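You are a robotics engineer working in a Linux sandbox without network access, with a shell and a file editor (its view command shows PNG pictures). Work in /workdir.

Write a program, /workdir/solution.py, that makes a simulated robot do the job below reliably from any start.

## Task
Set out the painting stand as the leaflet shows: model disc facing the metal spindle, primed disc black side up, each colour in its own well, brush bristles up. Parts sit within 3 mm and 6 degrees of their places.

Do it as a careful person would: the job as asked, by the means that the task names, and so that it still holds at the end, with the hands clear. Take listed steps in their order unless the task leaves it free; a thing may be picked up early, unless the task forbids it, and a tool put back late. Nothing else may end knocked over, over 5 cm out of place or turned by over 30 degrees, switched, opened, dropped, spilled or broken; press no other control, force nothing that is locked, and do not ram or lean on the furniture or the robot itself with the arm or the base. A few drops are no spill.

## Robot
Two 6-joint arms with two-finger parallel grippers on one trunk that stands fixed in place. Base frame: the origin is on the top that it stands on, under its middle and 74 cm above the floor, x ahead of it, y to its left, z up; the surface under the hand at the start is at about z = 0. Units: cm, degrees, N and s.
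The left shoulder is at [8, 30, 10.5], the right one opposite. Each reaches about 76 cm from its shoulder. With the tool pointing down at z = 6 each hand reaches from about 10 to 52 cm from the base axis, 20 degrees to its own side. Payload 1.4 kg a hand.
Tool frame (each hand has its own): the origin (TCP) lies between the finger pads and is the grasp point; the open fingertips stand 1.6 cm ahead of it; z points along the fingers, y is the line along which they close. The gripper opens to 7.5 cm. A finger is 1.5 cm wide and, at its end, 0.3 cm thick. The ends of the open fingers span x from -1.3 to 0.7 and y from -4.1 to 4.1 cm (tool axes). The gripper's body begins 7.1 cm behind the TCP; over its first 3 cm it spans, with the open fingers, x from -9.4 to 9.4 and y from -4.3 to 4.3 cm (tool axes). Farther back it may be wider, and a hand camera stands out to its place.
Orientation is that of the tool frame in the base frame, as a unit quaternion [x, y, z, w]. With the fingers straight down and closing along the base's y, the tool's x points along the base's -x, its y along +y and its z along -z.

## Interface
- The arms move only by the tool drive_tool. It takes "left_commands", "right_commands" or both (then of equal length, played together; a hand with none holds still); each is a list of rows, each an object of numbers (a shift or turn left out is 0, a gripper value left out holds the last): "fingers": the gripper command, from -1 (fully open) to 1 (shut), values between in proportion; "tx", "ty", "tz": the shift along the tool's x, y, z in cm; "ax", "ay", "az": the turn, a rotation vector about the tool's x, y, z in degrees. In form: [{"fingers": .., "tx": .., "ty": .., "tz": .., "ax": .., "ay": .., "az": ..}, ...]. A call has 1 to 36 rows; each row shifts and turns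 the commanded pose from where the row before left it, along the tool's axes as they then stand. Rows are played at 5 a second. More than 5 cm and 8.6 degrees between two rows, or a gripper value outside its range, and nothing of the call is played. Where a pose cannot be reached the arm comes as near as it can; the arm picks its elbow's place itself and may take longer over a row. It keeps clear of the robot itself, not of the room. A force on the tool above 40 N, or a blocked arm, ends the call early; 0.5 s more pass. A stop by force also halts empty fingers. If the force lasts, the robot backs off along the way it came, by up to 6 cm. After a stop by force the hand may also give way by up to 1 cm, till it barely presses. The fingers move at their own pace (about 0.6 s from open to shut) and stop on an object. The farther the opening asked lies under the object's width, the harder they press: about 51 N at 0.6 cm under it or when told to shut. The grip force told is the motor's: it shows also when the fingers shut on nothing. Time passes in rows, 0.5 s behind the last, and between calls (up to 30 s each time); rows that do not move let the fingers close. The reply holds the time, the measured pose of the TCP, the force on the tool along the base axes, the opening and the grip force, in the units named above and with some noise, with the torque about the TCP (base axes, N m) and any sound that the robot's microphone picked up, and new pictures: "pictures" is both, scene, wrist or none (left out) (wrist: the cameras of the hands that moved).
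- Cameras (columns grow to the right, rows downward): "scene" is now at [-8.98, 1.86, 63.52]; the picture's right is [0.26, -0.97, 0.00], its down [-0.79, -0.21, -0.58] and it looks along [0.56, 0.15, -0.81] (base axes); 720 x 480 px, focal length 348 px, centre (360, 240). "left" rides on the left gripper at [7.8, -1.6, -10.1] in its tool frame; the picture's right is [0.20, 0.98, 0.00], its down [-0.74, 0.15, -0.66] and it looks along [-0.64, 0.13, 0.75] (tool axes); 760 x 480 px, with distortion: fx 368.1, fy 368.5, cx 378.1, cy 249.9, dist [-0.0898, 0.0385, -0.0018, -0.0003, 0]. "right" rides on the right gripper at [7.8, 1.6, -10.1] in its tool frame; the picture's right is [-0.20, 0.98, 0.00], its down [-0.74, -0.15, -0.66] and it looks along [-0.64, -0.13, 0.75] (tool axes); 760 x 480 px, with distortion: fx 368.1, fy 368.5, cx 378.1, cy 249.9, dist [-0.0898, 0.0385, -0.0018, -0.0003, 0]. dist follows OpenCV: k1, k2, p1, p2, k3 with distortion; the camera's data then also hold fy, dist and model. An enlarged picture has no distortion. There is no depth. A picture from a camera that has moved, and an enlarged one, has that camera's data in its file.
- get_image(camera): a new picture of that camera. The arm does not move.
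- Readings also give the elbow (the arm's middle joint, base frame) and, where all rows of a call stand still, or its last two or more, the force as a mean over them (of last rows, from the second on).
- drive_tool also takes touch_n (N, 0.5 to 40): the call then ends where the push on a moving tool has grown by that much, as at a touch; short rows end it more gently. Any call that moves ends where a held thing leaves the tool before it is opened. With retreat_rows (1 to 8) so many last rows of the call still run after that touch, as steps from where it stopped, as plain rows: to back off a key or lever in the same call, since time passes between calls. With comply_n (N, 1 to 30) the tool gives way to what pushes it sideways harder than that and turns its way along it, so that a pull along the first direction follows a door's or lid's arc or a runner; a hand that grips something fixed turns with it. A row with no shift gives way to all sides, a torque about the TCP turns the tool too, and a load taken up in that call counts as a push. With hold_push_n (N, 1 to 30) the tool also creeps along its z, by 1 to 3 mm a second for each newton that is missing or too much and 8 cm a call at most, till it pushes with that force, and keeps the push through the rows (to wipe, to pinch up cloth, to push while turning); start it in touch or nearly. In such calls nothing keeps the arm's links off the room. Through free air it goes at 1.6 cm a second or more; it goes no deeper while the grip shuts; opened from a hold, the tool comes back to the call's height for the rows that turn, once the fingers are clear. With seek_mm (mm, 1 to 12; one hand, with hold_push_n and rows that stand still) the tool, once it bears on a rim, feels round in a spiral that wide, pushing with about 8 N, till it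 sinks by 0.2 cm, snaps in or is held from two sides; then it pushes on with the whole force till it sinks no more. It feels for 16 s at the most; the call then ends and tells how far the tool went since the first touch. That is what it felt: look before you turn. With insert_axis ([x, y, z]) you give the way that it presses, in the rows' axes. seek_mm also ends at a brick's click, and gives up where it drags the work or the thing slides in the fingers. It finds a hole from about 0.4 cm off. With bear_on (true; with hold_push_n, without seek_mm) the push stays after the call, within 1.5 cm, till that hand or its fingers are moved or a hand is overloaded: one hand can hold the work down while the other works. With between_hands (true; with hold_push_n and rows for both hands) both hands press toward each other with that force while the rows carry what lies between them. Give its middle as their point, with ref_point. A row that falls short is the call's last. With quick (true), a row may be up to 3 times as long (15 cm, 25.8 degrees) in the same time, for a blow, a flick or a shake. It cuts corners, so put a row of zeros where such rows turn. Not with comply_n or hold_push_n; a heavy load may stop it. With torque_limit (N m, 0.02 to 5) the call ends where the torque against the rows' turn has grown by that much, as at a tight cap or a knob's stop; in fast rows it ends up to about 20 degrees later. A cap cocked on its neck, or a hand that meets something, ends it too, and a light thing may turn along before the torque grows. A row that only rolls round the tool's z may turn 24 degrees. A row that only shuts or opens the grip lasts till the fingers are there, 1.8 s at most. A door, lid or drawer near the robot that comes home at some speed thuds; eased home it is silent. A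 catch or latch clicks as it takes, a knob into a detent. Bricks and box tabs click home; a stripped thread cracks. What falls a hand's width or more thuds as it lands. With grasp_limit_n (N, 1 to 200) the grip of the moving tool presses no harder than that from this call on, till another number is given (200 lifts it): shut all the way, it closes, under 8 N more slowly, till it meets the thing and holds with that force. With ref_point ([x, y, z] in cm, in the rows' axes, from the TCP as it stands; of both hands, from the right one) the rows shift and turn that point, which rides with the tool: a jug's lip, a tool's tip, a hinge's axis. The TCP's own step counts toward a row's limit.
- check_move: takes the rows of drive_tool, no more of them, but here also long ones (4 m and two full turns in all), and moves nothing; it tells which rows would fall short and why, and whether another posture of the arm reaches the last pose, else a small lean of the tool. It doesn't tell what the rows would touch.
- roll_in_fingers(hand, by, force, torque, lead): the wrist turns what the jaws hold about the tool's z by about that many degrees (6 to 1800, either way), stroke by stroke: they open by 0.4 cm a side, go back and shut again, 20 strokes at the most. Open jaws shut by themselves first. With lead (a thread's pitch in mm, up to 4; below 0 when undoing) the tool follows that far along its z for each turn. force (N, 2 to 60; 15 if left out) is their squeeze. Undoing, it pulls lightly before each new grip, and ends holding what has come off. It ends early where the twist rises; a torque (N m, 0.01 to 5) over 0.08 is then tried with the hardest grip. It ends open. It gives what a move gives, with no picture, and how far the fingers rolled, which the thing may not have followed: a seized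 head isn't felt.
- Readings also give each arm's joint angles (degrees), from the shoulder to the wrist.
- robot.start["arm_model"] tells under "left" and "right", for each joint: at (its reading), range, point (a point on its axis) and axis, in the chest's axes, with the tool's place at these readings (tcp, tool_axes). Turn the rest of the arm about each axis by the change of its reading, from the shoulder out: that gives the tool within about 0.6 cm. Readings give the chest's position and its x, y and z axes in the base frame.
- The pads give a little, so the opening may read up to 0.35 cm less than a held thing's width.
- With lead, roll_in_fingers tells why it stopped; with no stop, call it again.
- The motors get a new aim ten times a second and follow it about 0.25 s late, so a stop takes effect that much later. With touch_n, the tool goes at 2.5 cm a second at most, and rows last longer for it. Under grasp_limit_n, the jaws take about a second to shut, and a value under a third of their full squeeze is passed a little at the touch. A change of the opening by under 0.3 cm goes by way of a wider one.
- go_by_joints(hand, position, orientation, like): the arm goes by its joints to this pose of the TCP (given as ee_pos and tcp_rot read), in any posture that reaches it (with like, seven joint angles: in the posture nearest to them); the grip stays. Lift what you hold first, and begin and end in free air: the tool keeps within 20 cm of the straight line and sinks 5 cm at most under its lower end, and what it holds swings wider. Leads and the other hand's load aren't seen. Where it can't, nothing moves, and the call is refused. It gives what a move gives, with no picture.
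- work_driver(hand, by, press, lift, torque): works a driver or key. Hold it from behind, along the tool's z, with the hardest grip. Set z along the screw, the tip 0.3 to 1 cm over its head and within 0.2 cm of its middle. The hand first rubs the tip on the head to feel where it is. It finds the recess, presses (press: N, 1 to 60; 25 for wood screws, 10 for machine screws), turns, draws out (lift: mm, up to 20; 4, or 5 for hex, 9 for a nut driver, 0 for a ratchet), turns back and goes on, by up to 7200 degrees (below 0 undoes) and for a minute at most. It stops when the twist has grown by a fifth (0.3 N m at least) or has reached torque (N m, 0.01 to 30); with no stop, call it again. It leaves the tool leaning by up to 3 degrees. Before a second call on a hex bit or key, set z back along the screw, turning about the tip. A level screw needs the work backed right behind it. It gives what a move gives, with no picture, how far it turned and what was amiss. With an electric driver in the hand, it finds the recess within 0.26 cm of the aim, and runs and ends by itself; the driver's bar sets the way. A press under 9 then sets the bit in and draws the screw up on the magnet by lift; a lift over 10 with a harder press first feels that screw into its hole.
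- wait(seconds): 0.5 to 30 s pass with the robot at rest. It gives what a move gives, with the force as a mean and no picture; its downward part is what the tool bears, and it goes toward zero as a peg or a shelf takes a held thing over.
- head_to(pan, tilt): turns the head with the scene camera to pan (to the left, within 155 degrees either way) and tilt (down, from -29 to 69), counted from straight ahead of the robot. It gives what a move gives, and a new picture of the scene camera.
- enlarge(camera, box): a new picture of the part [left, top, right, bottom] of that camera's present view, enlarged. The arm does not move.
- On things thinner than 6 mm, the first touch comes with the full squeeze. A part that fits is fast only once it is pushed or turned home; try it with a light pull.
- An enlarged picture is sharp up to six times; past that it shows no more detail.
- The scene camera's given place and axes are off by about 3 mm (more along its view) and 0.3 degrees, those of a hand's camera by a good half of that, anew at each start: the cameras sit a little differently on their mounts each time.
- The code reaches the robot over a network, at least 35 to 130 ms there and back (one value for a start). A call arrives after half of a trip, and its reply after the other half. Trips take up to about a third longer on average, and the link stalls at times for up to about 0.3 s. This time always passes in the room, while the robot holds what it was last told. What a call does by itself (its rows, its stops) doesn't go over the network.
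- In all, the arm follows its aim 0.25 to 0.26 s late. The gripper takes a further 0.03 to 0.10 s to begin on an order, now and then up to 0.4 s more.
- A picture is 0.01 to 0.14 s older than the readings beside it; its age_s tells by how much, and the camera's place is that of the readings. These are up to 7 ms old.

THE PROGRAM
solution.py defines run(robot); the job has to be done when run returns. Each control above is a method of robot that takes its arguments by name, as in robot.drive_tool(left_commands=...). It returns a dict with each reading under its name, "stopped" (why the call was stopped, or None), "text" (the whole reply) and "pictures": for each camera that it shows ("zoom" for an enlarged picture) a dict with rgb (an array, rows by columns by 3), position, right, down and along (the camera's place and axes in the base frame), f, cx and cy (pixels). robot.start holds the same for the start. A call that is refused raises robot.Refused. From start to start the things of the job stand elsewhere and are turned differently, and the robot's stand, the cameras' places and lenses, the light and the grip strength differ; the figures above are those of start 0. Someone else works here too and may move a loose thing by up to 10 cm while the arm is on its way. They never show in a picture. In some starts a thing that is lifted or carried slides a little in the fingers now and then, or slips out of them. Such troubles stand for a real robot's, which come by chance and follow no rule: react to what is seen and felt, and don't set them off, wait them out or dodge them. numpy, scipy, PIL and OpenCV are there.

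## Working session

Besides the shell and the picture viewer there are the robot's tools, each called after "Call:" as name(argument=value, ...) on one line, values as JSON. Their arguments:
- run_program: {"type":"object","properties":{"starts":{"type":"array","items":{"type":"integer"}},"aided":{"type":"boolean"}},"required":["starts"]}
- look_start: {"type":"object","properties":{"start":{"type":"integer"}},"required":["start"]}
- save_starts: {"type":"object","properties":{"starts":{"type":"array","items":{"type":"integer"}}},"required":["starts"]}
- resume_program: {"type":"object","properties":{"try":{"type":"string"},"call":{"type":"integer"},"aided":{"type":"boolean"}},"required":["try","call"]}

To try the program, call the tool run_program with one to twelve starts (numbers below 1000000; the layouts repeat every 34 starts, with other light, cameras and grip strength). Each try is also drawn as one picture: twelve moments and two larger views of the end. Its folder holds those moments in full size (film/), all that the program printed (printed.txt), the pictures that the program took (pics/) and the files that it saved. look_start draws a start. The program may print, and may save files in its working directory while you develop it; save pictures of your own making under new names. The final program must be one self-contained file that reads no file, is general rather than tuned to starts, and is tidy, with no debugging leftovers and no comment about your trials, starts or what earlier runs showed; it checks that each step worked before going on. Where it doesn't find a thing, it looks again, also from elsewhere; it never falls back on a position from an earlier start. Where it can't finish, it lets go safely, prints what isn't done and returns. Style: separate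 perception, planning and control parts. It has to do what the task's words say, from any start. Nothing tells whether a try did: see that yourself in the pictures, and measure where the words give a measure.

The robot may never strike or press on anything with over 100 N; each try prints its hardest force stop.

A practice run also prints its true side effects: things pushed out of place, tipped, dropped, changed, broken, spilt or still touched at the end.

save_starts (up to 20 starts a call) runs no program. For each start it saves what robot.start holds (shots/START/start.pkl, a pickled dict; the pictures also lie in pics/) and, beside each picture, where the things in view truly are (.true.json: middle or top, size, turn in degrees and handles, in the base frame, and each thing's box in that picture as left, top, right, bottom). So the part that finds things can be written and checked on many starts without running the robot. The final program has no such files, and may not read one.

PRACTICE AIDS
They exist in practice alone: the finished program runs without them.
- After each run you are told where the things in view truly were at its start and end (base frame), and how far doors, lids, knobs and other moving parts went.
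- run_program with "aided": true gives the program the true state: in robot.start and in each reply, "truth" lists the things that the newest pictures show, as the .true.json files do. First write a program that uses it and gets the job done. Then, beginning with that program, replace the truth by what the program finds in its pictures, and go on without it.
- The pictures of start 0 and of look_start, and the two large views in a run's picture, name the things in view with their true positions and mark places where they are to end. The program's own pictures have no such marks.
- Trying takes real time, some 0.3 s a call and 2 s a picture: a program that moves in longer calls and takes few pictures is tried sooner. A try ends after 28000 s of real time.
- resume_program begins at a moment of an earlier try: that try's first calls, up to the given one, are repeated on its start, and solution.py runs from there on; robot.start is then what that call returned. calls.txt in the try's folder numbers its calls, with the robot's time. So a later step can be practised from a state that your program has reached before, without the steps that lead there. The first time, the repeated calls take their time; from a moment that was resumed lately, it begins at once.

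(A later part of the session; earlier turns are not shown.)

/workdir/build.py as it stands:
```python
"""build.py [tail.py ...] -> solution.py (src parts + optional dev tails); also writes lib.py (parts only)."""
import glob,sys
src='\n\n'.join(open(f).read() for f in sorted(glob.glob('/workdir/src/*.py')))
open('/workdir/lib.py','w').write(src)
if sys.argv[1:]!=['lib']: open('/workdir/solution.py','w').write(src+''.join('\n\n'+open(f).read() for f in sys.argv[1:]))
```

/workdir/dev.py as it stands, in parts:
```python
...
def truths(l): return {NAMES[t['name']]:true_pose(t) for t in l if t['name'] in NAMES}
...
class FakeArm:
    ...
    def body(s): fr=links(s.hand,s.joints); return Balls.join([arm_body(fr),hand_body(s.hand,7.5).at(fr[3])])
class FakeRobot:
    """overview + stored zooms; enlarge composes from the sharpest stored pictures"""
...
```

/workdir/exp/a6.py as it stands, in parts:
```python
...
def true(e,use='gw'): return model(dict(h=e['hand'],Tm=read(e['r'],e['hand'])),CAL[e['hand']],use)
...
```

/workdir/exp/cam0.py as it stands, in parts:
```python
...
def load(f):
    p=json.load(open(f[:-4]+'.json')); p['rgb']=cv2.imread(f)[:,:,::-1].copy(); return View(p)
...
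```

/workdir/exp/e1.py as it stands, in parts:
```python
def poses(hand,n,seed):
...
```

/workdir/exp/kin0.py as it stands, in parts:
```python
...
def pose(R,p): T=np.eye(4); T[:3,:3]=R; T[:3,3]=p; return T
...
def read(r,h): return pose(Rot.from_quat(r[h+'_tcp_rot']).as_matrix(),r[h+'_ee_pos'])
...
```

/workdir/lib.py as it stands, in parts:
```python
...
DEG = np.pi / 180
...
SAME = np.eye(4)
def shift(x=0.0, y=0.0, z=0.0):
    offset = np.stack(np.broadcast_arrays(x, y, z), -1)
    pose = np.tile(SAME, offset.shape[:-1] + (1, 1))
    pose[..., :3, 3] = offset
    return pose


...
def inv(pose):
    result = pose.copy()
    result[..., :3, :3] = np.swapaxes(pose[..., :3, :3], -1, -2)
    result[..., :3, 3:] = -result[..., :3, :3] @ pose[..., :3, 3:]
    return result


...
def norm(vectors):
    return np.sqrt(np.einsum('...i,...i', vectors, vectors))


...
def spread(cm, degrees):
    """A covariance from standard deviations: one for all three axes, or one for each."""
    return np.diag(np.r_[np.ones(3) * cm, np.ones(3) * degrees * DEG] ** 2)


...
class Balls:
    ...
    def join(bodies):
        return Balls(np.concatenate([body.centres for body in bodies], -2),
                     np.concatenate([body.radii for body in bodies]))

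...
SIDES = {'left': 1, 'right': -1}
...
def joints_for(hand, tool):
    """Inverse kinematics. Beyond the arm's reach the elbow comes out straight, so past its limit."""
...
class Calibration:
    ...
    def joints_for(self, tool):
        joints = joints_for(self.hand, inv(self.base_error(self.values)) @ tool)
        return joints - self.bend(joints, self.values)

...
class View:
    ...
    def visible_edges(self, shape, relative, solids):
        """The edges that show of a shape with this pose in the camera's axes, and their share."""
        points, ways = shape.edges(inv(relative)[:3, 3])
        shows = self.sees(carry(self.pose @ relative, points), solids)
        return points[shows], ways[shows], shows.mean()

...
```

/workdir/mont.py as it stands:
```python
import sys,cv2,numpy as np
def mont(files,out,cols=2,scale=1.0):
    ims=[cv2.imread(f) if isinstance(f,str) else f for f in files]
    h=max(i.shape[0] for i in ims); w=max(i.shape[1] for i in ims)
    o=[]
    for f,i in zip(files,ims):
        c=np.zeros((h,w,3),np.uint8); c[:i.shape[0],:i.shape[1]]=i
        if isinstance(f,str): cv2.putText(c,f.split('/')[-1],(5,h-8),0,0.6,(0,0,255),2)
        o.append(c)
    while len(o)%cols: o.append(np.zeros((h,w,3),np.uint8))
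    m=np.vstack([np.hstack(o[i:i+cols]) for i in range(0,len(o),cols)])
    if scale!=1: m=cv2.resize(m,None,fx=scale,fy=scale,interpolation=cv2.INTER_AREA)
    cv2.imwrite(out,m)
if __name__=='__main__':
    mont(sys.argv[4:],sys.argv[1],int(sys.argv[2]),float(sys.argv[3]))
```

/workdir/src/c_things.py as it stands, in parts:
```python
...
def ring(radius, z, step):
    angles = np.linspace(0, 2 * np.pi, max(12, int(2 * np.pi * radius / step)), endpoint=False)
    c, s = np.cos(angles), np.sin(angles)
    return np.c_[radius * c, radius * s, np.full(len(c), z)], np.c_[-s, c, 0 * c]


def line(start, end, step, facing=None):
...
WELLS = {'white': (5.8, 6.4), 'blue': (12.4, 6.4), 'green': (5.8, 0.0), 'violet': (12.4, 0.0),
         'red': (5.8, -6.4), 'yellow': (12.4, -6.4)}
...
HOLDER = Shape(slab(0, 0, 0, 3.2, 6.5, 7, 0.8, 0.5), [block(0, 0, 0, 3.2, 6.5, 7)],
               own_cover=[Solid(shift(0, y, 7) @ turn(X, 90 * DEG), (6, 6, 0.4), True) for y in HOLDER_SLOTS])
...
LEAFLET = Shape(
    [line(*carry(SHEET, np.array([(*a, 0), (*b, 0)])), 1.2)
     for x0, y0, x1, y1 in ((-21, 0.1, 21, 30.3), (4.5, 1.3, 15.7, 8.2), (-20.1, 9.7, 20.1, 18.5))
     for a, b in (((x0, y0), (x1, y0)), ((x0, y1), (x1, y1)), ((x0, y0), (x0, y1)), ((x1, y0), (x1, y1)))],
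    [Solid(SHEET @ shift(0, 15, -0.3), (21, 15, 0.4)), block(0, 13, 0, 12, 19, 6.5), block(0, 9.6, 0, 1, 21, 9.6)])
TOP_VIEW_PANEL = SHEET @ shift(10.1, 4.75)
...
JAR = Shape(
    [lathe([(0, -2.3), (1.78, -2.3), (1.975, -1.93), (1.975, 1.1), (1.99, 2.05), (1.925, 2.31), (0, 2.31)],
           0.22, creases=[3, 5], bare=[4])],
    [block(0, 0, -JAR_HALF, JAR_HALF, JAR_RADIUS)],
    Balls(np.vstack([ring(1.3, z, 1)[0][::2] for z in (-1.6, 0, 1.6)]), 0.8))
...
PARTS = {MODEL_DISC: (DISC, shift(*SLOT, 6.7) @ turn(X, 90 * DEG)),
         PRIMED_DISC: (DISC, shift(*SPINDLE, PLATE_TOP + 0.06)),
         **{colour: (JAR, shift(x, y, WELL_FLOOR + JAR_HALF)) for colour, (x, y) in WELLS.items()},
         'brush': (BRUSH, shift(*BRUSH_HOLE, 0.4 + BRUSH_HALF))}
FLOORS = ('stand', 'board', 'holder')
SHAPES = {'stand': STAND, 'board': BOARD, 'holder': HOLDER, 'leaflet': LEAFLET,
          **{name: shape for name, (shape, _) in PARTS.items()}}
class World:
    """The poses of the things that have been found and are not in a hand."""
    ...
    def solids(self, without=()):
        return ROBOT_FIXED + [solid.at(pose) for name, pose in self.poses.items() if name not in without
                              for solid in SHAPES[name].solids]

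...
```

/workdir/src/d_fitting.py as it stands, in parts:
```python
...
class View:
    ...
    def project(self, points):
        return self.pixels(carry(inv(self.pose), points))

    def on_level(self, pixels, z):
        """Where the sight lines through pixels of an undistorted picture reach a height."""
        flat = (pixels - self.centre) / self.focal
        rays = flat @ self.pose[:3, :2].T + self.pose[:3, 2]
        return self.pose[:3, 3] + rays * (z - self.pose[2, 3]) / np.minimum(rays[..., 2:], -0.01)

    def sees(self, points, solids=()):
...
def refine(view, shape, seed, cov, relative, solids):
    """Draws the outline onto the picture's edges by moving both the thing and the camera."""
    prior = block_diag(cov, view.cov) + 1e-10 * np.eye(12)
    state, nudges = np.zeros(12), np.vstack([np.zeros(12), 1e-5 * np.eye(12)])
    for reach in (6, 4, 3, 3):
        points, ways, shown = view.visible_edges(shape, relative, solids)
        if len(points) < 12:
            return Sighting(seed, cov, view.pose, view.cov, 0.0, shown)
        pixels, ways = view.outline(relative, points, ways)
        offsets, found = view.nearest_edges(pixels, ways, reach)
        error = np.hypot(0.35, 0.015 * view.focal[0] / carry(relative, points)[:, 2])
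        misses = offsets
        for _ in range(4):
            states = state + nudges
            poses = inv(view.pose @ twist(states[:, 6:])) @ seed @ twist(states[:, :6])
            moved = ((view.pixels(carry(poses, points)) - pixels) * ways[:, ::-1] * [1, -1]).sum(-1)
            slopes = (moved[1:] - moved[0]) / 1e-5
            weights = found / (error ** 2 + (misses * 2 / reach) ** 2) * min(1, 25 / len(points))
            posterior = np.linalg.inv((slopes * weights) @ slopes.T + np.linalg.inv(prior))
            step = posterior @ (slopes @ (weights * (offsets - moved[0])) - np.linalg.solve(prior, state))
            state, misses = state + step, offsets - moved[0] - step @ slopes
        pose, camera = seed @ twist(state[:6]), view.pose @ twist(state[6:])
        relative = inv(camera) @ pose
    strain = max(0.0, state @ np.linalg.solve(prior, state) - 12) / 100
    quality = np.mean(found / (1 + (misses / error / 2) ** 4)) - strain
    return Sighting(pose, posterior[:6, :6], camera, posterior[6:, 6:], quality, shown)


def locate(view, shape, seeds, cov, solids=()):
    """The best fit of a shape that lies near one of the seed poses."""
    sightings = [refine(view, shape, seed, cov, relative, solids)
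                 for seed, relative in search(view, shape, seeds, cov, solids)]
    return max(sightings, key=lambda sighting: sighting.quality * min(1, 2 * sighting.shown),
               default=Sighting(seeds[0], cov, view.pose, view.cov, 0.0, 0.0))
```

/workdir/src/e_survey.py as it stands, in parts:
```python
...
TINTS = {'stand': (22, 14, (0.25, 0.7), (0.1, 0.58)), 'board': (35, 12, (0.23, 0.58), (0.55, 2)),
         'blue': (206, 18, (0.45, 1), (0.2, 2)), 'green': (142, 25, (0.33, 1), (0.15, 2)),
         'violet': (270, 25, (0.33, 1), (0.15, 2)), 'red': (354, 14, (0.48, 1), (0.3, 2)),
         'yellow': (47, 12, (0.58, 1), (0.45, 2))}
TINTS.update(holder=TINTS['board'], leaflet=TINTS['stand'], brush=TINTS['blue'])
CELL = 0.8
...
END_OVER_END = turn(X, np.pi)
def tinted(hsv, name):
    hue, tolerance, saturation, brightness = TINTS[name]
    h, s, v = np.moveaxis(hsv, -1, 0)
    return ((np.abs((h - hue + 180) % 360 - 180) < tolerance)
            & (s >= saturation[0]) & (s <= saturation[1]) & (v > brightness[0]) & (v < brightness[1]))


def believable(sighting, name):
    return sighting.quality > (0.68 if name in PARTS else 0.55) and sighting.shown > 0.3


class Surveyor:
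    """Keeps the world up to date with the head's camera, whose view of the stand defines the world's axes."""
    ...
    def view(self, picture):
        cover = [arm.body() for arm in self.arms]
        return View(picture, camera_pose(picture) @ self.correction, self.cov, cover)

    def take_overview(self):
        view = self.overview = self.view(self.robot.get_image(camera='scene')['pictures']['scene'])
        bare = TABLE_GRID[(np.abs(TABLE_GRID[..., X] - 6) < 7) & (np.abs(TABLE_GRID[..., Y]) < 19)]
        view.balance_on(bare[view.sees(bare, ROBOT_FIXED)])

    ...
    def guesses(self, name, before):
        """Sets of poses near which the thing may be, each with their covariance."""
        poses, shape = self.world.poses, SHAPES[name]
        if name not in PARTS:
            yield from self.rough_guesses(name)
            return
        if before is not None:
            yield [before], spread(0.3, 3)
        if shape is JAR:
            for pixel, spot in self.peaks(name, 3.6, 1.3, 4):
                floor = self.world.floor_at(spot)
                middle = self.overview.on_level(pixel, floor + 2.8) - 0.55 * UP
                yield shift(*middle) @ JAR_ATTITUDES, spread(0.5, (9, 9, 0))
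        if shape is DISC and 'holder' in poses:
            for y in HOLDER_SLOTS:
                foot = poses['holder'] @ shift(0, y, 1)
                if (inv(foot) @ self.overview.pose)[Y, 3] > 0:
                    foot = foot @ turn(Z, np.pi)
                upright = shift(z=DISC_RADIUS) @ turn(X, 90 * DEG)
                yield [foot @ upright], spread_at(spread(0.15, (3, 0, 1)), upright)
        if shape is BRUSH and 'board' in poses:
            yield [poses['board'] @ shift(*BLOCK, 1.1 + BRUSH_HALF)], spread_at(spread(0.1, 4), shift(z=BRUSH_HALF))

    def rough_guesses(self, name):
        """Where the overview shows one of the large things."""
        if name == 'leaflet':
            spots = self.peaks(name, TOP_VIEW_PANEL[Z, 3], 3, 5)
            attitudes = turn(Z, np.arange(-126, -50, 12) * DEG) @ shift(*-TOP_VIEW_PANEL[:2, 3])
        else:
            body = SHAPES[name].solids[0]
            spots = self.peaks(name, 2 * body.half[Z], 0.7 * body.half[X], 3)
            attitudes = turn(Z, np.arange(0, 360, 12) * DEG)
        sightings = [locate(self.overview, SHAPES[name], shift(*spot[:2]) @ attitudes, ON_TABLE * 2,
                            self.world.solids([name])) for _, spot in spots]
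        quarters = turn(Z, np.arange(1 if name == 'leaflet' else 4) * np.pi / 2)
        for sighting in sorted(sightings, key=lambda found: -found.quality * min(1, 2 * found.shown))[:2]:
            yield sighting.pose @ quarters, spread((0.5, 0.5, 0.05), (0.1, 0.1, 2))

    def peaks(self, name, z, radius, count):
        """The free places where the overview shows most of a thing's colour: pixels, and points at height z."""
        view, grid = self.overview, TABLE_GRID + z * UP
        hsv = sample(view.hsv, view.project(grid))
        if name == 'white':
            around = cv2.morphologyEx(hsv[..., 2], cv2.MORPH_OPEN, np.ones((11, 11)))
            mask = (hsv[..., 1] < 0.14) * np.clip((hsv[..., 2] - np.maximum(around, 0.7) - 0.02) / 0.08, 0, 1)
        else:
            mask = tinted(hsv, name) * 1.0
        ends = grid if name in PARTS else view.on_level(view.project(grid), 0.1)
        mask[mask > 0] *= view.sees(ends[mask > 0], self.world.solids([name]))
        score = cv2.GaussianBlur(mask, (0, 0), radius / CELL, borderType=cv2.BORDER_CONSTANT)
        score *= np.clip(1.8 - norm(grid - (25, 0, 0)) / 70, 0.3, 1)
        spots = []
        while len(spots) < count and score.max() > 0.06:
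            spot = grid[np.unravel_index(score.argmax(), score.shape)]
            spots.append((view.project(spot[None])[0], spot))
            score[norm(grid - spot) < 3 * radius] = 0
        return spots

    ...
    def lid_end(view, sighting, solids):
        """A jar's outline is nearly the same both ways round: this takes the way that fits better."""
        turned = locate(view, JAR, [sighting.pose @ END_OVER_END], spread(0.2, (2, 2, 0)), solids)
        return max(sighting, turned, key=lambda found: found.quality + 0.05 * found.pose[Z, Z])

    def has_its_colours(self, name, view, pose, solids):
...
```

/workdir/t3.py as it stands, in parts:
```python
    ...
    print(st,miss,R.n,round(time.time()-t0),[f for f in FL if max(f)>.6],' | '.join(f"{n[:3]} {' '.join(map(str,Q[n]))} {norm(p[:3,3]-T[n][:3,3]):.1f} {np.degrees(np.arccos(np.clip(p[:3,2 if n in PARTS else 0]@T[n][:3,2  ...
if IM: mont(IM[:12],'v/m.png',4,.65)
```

View /workdir/v/m.png

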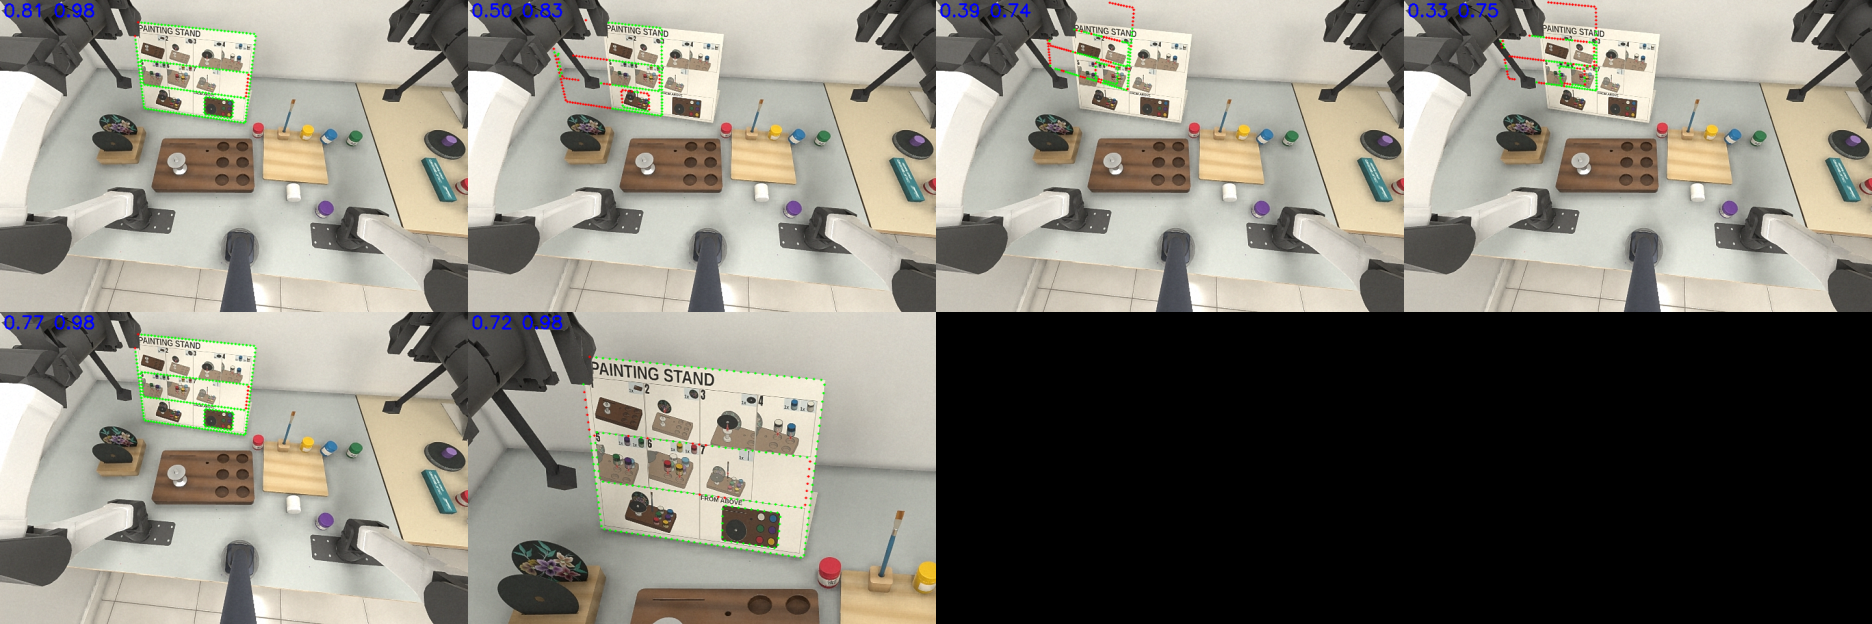

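View /workdir/v/m2.png

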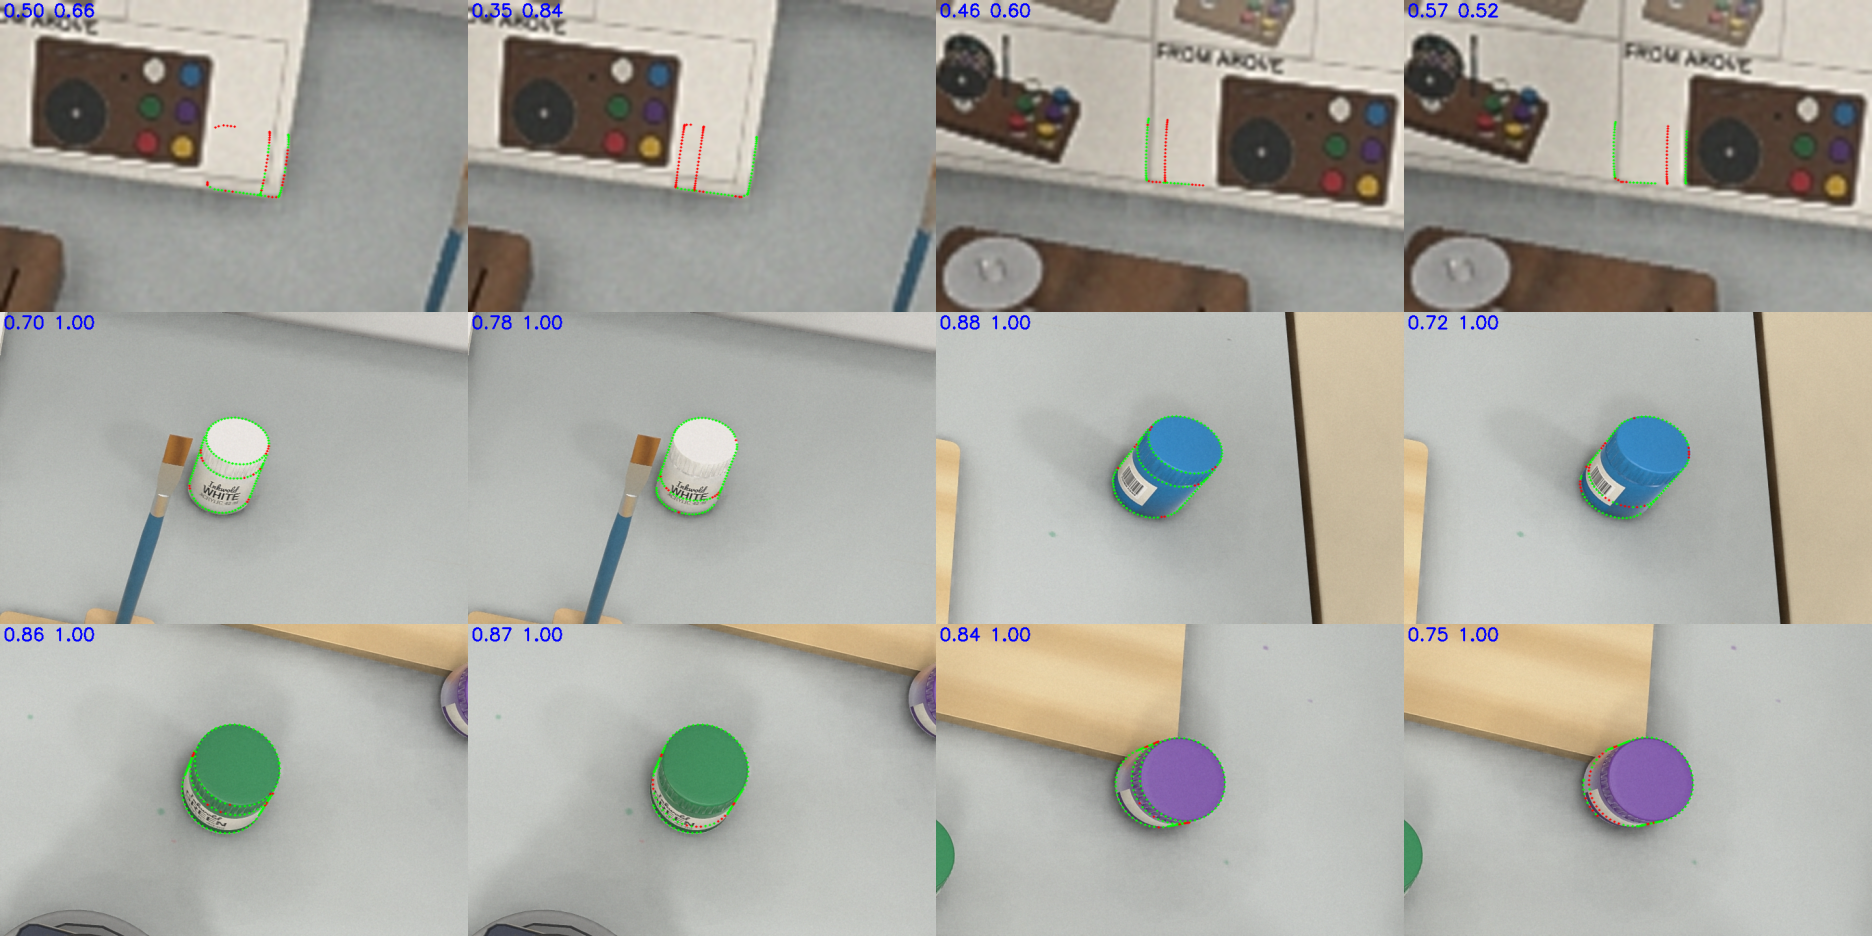

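```bash
cd /workdir && python3 - <<'E'
f='/workdir/src/e_survey.py'; s=open(f).read()
s=s.replace("""        ends = grid if name in PARTS else view.on_level(view.project(grid), 0.1)
        mask[mask > 0] *= view.sees(ends[mask > 0], self.world.solids([name]))
""","""        points, beneath = grid[mask > 0], FLOORS if name in PARTS else ()
        unexplained = view.sees(view.on_level(view.project(points), 0.1), self.world.solids([name, *beneath]))
        mask[mask > 0] *= view.sees(points, self.world.solids([name])) * (0.3 + 0.7 * unexplained)
""")
s=s.replace("""        turned = locate(view, JAR, [sighting.pose @ END_OVER_END], spread(0.2, (2, 2, 0)), solids)
        return max(sighting, turned, key=lambda found: found.quality + 0.05 * found.pose[Z, Z])
""","""        both = [locate(view, JAR, [sighting.pose @ way], spread(0.2, (3, 3, 0)), solids) for way in (SAME, END_OVER_END)]
        return max(both, key=lambda found: found.quality + 0.08 * found.pose[Z, Z])
""")
s=s.replace("self.peaks(name, 3.6, 1.3, 4)","self.peaks(name, 3.6, 1.3, 5)")
open(f,'w').write(s)
f='/workdir/src/c_things.py'; s=open(f).read()
s=s.replace("creases=[3, 5], bare=[4]","creases=[1, 3, 5], bare=[4]")
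open(f,'w').write(s)
f='/workdir/src/d_fitting.py'; s=open(f).read()
s=s.replace("0.015 * view.focal","0.02 * view.focal")
open(f,'w').write(s)
E
python3 build.py lib; export OMP_NUM_THREADS=1; (python3 t3.py 35 40 47 48 52 & python3 t3.py 54 55 59 60 66; wait)
```

```text
35 ['model disc', 'primed disc'] 19 14 [(0.95, 0.74)] sta 0.98 0.2 0 | boa 0.88 0.3 1 | hol 0.68 57.2 180 | lea 0.72 0.3 0 | whi 0.95 0.3 1 | blu 0.92 0.4 1 | gre 0.93 0.4 1 | vio 0.91 0.3 1 | red 0.91 0.7 1 | yel 0.92 0.4 1 | bru 0.96 0.3 0
40 [] 14 12 [] sta 0.98 0.4 0 | boa 0.68 0.4 0 | hol 0.91 0.6 179 | lea 0.75 0.5 0 | mod 0.94 0.6 1 | pri 0.94 1.0 0.6 1 | whi 0.89 0.6 1 | blu 0.91 0.5 1 | gre 0.9 0.4 1 | vio 0.9 0.6 22 | red 0.83 0.5 1 | yel 0.89 0.7 0 | bru 0.96 0.5 0
47 [] 14 13 [(0.88, 0.79), (0.95, 0.74)] sta 0.99 0.5 1 | boa 0.72 0.4 0 | hol 0.59 0.6 180 | lea 0.76 0.6 1 | mod 1.0 0.5 0 | pri 1.0 1.0 0.5 0 | whi 0.88 0.3 178 | blu 0.9 0.6 1 | gre 0.93 0.4 1 | vio 0.92 0.4 1 | red 0.9 0.4 0 | yel 0.95 0.7 0 | bru 0.97 0.4 0
48 [] 16 13 [] sta 0.98 0.3 0 | boa 0.89 0.4 0 | hol 0.93 0.3 0 | lea 0.67 0.3 0 | mod 1.0 0.98 0.3 0 | pri 1.0 0.3 0 | whi 0.38 0.46 0.86 0.5 1 | blu 0.9 0.4 1 | gre 0.91 0.4 1 | vio 0.88 0.4 1 | red 0.92 0.7 32 | yel 0.93 0.4 1 | bru 0.96 0.3 3
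52 ['model disc', 'primed disc'] 19 12 [(0.92, 0.66)] sta 0.97 0.3 0 | boa 0.93 0.3 0 | hol 0.64 56.2 174 | lea 0.73 0.3 0 | whi 0.92 0.3 2 | blu 0.9 0.5 8 | gre 0.9 0.4 1 | vio 0.93 0.3 1 | red 0.92 0.3 1 | yel 0.93 0.2 1 | bru 0.97 0.4 0
54 ['white', 'green', 'red'] 21 20 [] sta 0.97 0.2 0 | boa 0.73 0.3 0 | hol 0.95 0.2 0 | lea 0.75 0.2 0 | mod 1.0 1.0 0.3 0 | pri 1.0 0.2 0 | blu 0.9 0.3 1 | vio 0.88 0.3 1 | yel 0.89 0.4 0 | bru 0.93 0.3 0
55 ['white', 'blue'] 24 21 [] sta 0.96 0.3 0 | boa 0.89 0.3 0 | hol 0.78 0.2 0 | lea 0.77 0.4 0 | mod 0.99 0.98 0.2 0 | pri 0.99 0.2 0 | gre 0.95 0.3 1 | vio 0.89 0.6 1 | red 0.92 0.3 1 | yel 0.92 0.3 1 | bru 0.95 0.3 0
59 [] 15 13 [] sta 0.96 0.4 1 | boa 0.77 0.5 0 | hol 0.97 0.4 0 | lea 0.68 0.3 0 | mod 0.99 0.98 0.4 0 | pri 0.99 0.4 0 | whi 0.03 0.89 0.8 1 | blu 0.92 0.6 1 | gre 0.9 0.6 0 | vio 0.92 0.6 1 | red 0.81 0.5 1 | yel 0.91 0.6 1 | bru 0.91 0.6 0
60 [] 14 12 [] sta 0.97 0.3 0 | boa 0.72 0.4 0 | hol 0.59 0.4 0 | lea 0.77 0.4 0 | mod 1.0 1.0 0.3 0 | pri 1.0 0.3 0 | whi 0.86 0.5 1 | blu 0.92 0.4 1 | gre 0.91 0.4 1 | vio 0.94 0.3 1 | red 0.94 0.4 1 | yel 0.95 0.5 0 | bru 0.97 0.4 0
66 [] 17 14 [(0.93, 0.73)] sta 0.98 0.2 0 | boa 0.84 0.3 0 | hol 0.93 0.3 1 | lea 0.78 0.2 1 | mod 0.99 0.98 0.4 1 | pri 0.99 0.3 1 | whi 0.0 0.18 0.47 0.94 0.1 1 | blu 0.93 0.1 1 | gre 0.93 0.1 0 | vio 0.9 0.1 1 | red 0.93 0.5 1 | yel 0.92 0.3 1 | bru 0.94 0.3 0
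```

```bash
cd /workdir && python3 - <<'E'
f='/workdir/src/e_survey.py'; s=open(f).read()
s=s.replace("(0.3 + 0.7 * unexplained)","np.maximum(unexplained, 0.3 * (name in PARTS))")
s=s.replace("""            around = cv2.morphologyEx(hsv[..., 2], cv2.MORPH_OPEN, np.ones((11, 11)))
            mask = (hsv[..., 1] < 0.14) * np.clip((hsv[..., 2] - np.maximum(around, 0.7) - 0.02) / 0.08, 0, 1)
""","""            pale = hsv[..., 2] * (1 - hsv[..., 1])
            around = cv2.morphologyEx(pale, cv2.MORPH_OPEN, np.ones((11, 11)))
            mask = (hsv[..., 1] < 0.14) * np.clip((pale - np.maximum(around, 0.72)) / 0.12, 0, 1)
""")
open(f,'w').write(s)
E
python3 build.py lib; export OMP_NUM_THREADS=1; sed -i "s/if IM: mont(IM\[:12\],'v\/m.png',4,.65)/if IM: mont(IM[:4],'v\/'+os.environ['SH']+'.png',4,.68)/" t3.py;  SH=white python3 t3.py 47 55 & SH=holder python3 t3.py 47 35; wait; python3 mont.py v/m.png 1 1 v/white.png v/holder.png
```

```text
47 [] 14 12 [(0.88, 0.79), (0.95, 0.74)] sta 0.99 0.5 1 | boa 0.72 0.4 0 | hol 0.59 0.6 180 | lea 0.77 0.6 1 | mod 1.0 0.5 0 | pri 1.0 1.0 0.5 0 | whi 0.88 0.3 178 | blu 0.9 0.6 1 | gre 0.93 0.4 1 | vio 0.92 0.4 1 | red 0.9 0.4 0 | yel 0.95 0.7 0 | bru 0.97 0.4 0
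35 ['holder', 'model disc', 'primed disc'] 11 11 [(0.95, 0.74)] sta 0.98 0.2 0 | boa 0.88 0.3 1 | lea 0.72 0.3 0 | whi 0.29 0.95 0.3 1 | blu 0.92 0.4 1 | gre 0.93 0.4 1 | vio 0.92 0.2 1 | red 0.92 0.3 1 | yel 0.92 0.4 1 | bru 0.96 0.3 0
47 [] 14 13 [(0.88, 0.79), (0.95, 0.74)] sta 0.99 0.5 1 | boa 0.72 0.4 0 | hol 0.59 0.6 180 | lea 0.77 0.6 1 | mod 1.0 0.5 0 | pri 1.0 1.0 0.5 0 | whi 0.88 0.3 178 | blu 0.9 0.6 1 | gre 0.93 0.4 1 | vio 0.92 0.4 1 | red 0.9 0.4 0 | yel 0.95 0.7 0 | bru 0.97 0.4 0
55 ['blue'] 18 17 [] sta 0.96 0.3 0 | boa 0.89 0.3 0 | hol 0.78 0.2 0 | lea 0.77 0.4 0 | mod 0.99 0.98 0.2 0 | pri 0.99 0.2 0 | whi 0.42 0.5 0.26 0.86 0.3 1 | gre 0.95 0.3 1 | vio 0.89 0.6 1 | red 0.92 0.3 1 | yel 0.92 0.3 1 | bru 0.95 0.3 0
```

View /workdir/v/m.png

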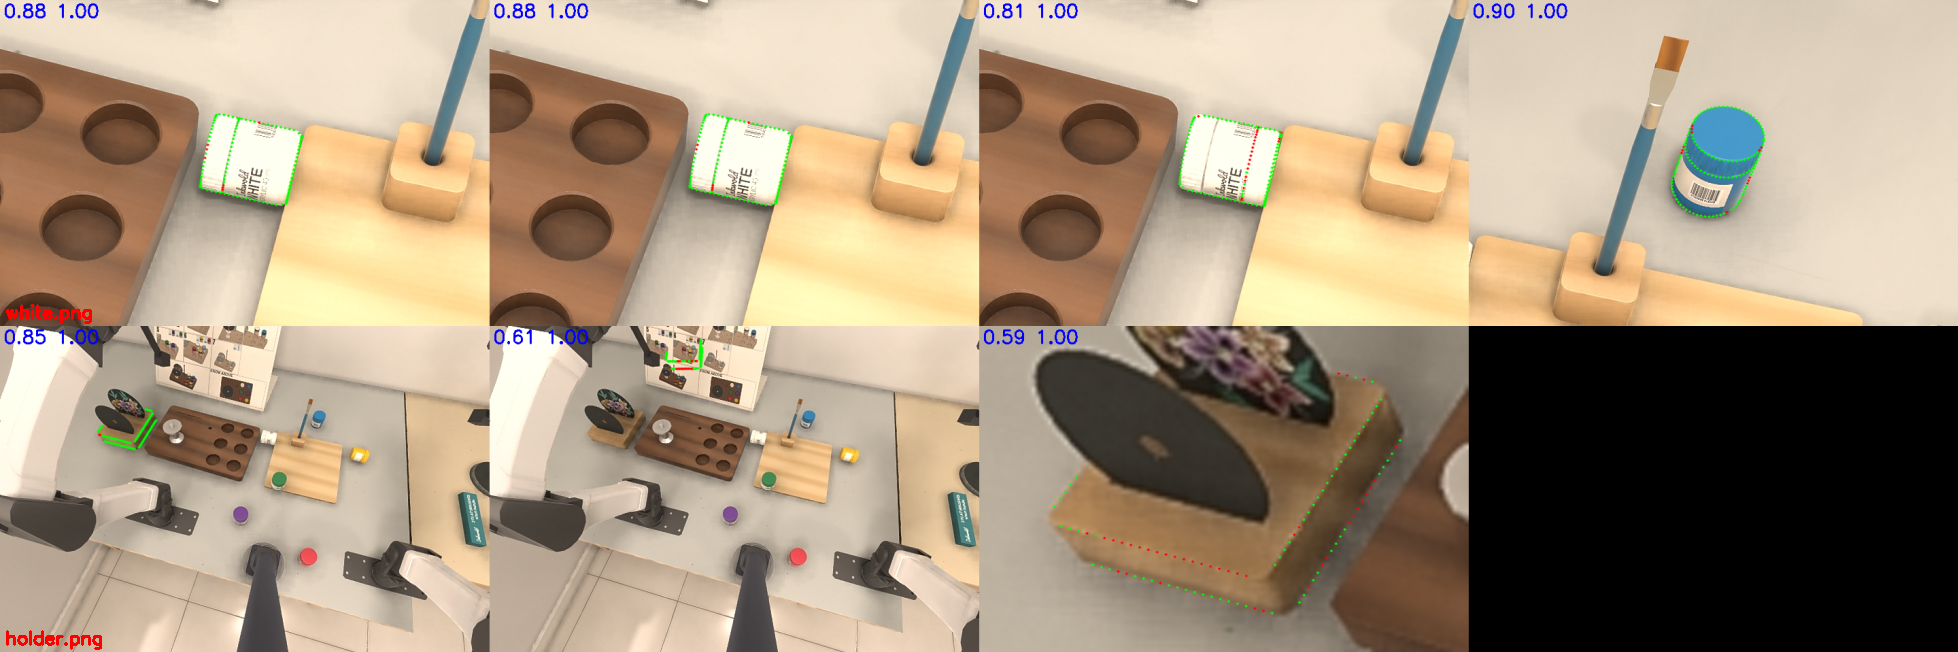

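```bash
cd /workdir && python3 - <<'E'
f='/workdir/src/e_survey.py'; s=open(f).read()
s=s.replace("""'yellow': (47, 12, (0.58, 1), (0.45, 2))}
TINTS.update(holder=TINTS['board'], leaflet""","""'yellow': (47, 12, (0.58, 1), (0.45, 2)), 'holder': (34, 12, (0.23, 0.6), (0.3, 2))}
TINTS.update(leaflet""").replace("self.peaks(name, 3.6, 1.3, 5)","self.peaks(name, 3.6, 1.3, 8)")
open(f,'w').write(s)
f='/workdir/src/c_things.py'; s=open(f).read()
s=s.replace("'holder': HOLDER, 'leaflet': LEAFLET","'leaflet': LEAFLET, 'holder': HOLDER")
open(f,'w').write(s)
E
python3 build.py lib; cat > t4.py <<'E'
from dev import *
ims=[]
def test(st,pic,arms,T):
    W=World(); S=Surveyor(FakeRobot(pic),W,arms); S.take_overview(); out=[]
    for n in SHAPES:
        if n not in T: continue
        if n in WELLS: pk=S.peaks(n,3.6,1.3,8); c=T[n][:3,3]; tol=2.5
        elif n=='leaflet': pk=S.peaks(n,TOP_VIEW_PANEL[2,3],3,5); c=(T[n]@TOP_VIEW_PANEL)[:3,3]; tol=3
        elif n in FLOORS: b=SHAPES[n].solids[0]; pk=S.peaks(n,2*b.half[2],.7*b.half[0],3); c=T[n][:3,3]; tol=5
        else: pk=None
        if pk is not None:
            d=[norm((s-c)[:2]) for _,s in pk]+[99]; k=int(np.argmin(d)); sh=S.overview.visible_edges(SHAPES[n],inv(S.overview.pose)@T[n],W.solids())[2]
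            if (k or d[k]>tol) and sh>.7: out.append(f'{n} #{k} {d[k]:.1f} sh{sh:.1f}'+(str([tuple(s[:2].round().astype(int).tolist()) for _,s in pk[:k]]) if k else ''))
        W.poses[n]=T[n]
    if out: print(st,' | '.join(out))
for st in range(33):
    d=pickle.load(open(f'shots/{st}/start.pkl','rb')); arms=[]
    for h in SIDES:
        P=shift(*d[h+'_ee_pos']); P[:3,:3]=Rotation.from_quat(d[h+'_tcp_rot']).as_matrix(); arms.append(FakeArm(h,joints_for(h,P)))
    test(st,d['pictures']['scene'],arms,truths(json.load(open(f'shots/{st}/pics/000_scene.true.json'))['things']))
for st in (35,40,47,48,52,54,55,59,60,66):
    L={e['tag']:e for e in pickle.load(open(f'runs/007_start{st}/log.pkl','rb'))}
    test(st,L['scene']['r']['pictures']['scene'],[FakeArm(h,np.array([0,-35,105,20,0,0])*DEG) for h in SIDES],{**truths(json.load(open(f'shots/{st%34}/pics/000_scene.true.json'))['things']),**truths(L['scene']['r']['truth'])})
E
python3 t4.py
```

```text
1 leaflet #1 2.4 sh0.8[(32, 37)] | white #5 42.4 sh1.0[(18, -70), (-3, -11), (-3, -15), (-3, -19), (1, -13)]
2 red #1 1.7 sh1.0[(24, -68)]
3 white #4 1.9 sh0.9[(-3, -24), (-3, -35), (-3, -28), (-2, -20)]
7 leaflet #1 2.3 sh0.8[(30, 34)]
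9 leaflet #1 1.0 sh0.9[(30, 35)]
10 leaflet #1 2.4 sh0.8[(30, 33)]
11 white #1 1.2 sh1.0[(17, -66)]
12 leaflet #1 2.1 sh0.8[(26, 32)] | white #1 1.3 sh1.0[(-8, -24)]
14 leaflet #1 1.7 sh1.0[(24, 23)] | holder #0 5.8 sh1.0 | white #5 57.0 sh1.0[(-2, -23), (-3, -27), (-10, -12), (-10, -8), (-3, -31)] | green #1 2.0 sh1.0[(31, -54)]
15 leaflet #1 1.7 sh0.8[(27, 33)]
16 leaflet #1 1.4 sh0.8[(30, 32)]
17 white #7 34.9 sh1.0[(17, -68), (-3, -20), (-3, -10), (-2, -16), (-3, -24), (0, -12), (-3, -37)]
19 holder #0 6.3 sh1.0 | white #1 10.4 sh1.0[(69, -20)]
20 leaflet #1 1.6 sh1.0[(70, 8)]
21 holder #0 6.0 sh1.0 | white #2 0.4 sh1.0[(-10, -12), (-10, -16)]
23 holder #0 5.3 sh1.0 | white #1 0.2 sh1.0[(-10, -12)]
24 leaflet #1 1.6 sh0.8[(30, 36)]
25 white #6 24.4 sh1.0[(-10, -43), (-9, -16), (-2, -44), (-2, -37), (-10, -48), (-3, -33)]
27 white #1 0.8 sh1.0[(16, -60)] | green #1 1.0 sh1.0[(31, -67)] | red #1 0.9 sh1.0[(23, -59)]
28 white #5 2.2 sh1.0[(39, -8), (-3, -9), (50, 3), (-1, -12), (4, -15)]
29 leaflet #1 2.7 sh0.8[(32, 36)] | white #5 51.9 sh0.9[(-3, -12), (-3, -16), (-3, -20), (18, -68), (1, -12)]
32 white #6 24.9 sh1.0[(55, -2), (58, -13), (-10, -12), (51, -1), (58, -39), (71, -7)]
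35 leaflet #1 0.9 sh0.9[(26, 39)] | holder #0 5.7 sh1.0 | white #1 1.6 sh1.0[(-4, -11)]
40 leaflet #1 2.7 sh0.8[(26, 44)]
47 leaflet #1 2.3 sh0.7[(28, 48)]
48 leaflet #1 1.6 sh1.0[(24, 23)] | holder #0 5.4 sh1.0 | white #1 1.3 sh1.0[(-10, -9)]
52 leaflet #1 1.3 sh1.0[(26, 40)] | holder #0 5.0 sh1.0
54 leaflet #1 0.8 sh1.0[(70, 8)]
55 holder #0 5.8 sh1.0 | white #1 1.6 sh1.0[(-10, -13)]
59 white #1 0.7 sh1.0[(-2, -35)]
60 leaflet #1 0.7 sh0.8[(28, 48)] | holder #0 5.2 sh1.0
66 holder #0 5.9 sh1.0 | white #2 2.3 sh1.0[(10, -57), (-2, -36)]
```

```bash
cd /workdir && python3 - <<'E'
f='/workdir/src/e_survey.py'; s=open(f).read()
i=s.index("        if name == 'white':\n            pale"); j=s.index("        points, beneath")
s=s[:i]+"        mask = white_spots(hsv) if name == 'white' else tinted(hsv, name) * 1.0\n"+s[j:]
s=s.replace("def believable(","""def white_spots(hsv):
    \"\"\"How far the cells of a map stand out as pale spots, rather than as strips or areas.\"\"\"
    pale = hsv[..., 2] * (1 - hsv[..., 1])
    strips = [cv2.line(np.zeros((13, 13), np.uint8), (6 - x, 6 - y), (6 + x, 6 + y), 1)
              for x, y in np.rint(ring(6, 0, 1.55)[0][:12, :2]).astype(int).tolist()]
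    around = np.max([cv2.morphologyEx(pale, cv2.MORPH_OPEN, strip) for strip in strips], 0)
    return (hsv[..., 1] < 0.2) * np.clip((pale - np.maximum(around, 0.55)) / 0.15, 0, 1)


def believable(""")
s=s.replace("""            body = SHAPES[name].solids[0]
            spots = self.peaks(name, 2 * body.half[Z], 0.7 * body.half[X], 3)
""","""            spots = self.peaks(name, 0.5, 0.7 * SHAPES[name].solids[0].half[X], 3)
""")
open(f,'w').write(s)
E
python3 build.py lib; sed -i "s/2\*b.half\[2\]/0.5/; s/if (k or d\[k\]>tol)/if (k>(n=='leaflet') or d[k]>tol)/" t4.py; python3 t4.py
```

```text
2 red #1 1.7 sh1.0[(24, -68)]
14 green #1 2.0 sh1.0[(31, -54)]
17 white #1 0.6 sh1.0[(17, -68)]
19 white #1 1.7 sh1.0[(-10, -12)]
27 white #1 0.8 sh1.0[(16, -60)] | green #1 1.0 sh1.0[(31, -67)] | red #1 0.9 sh1.0[(23, -59)]
32 white #0 2.5 sh1.0
48 white #1 0.7 sh1.0[(-10, -9)]
55 white #1 1.6 sh1.0[(-10, -13)]
66 white #1 1.8 sh1.0[(34, -52)]
```

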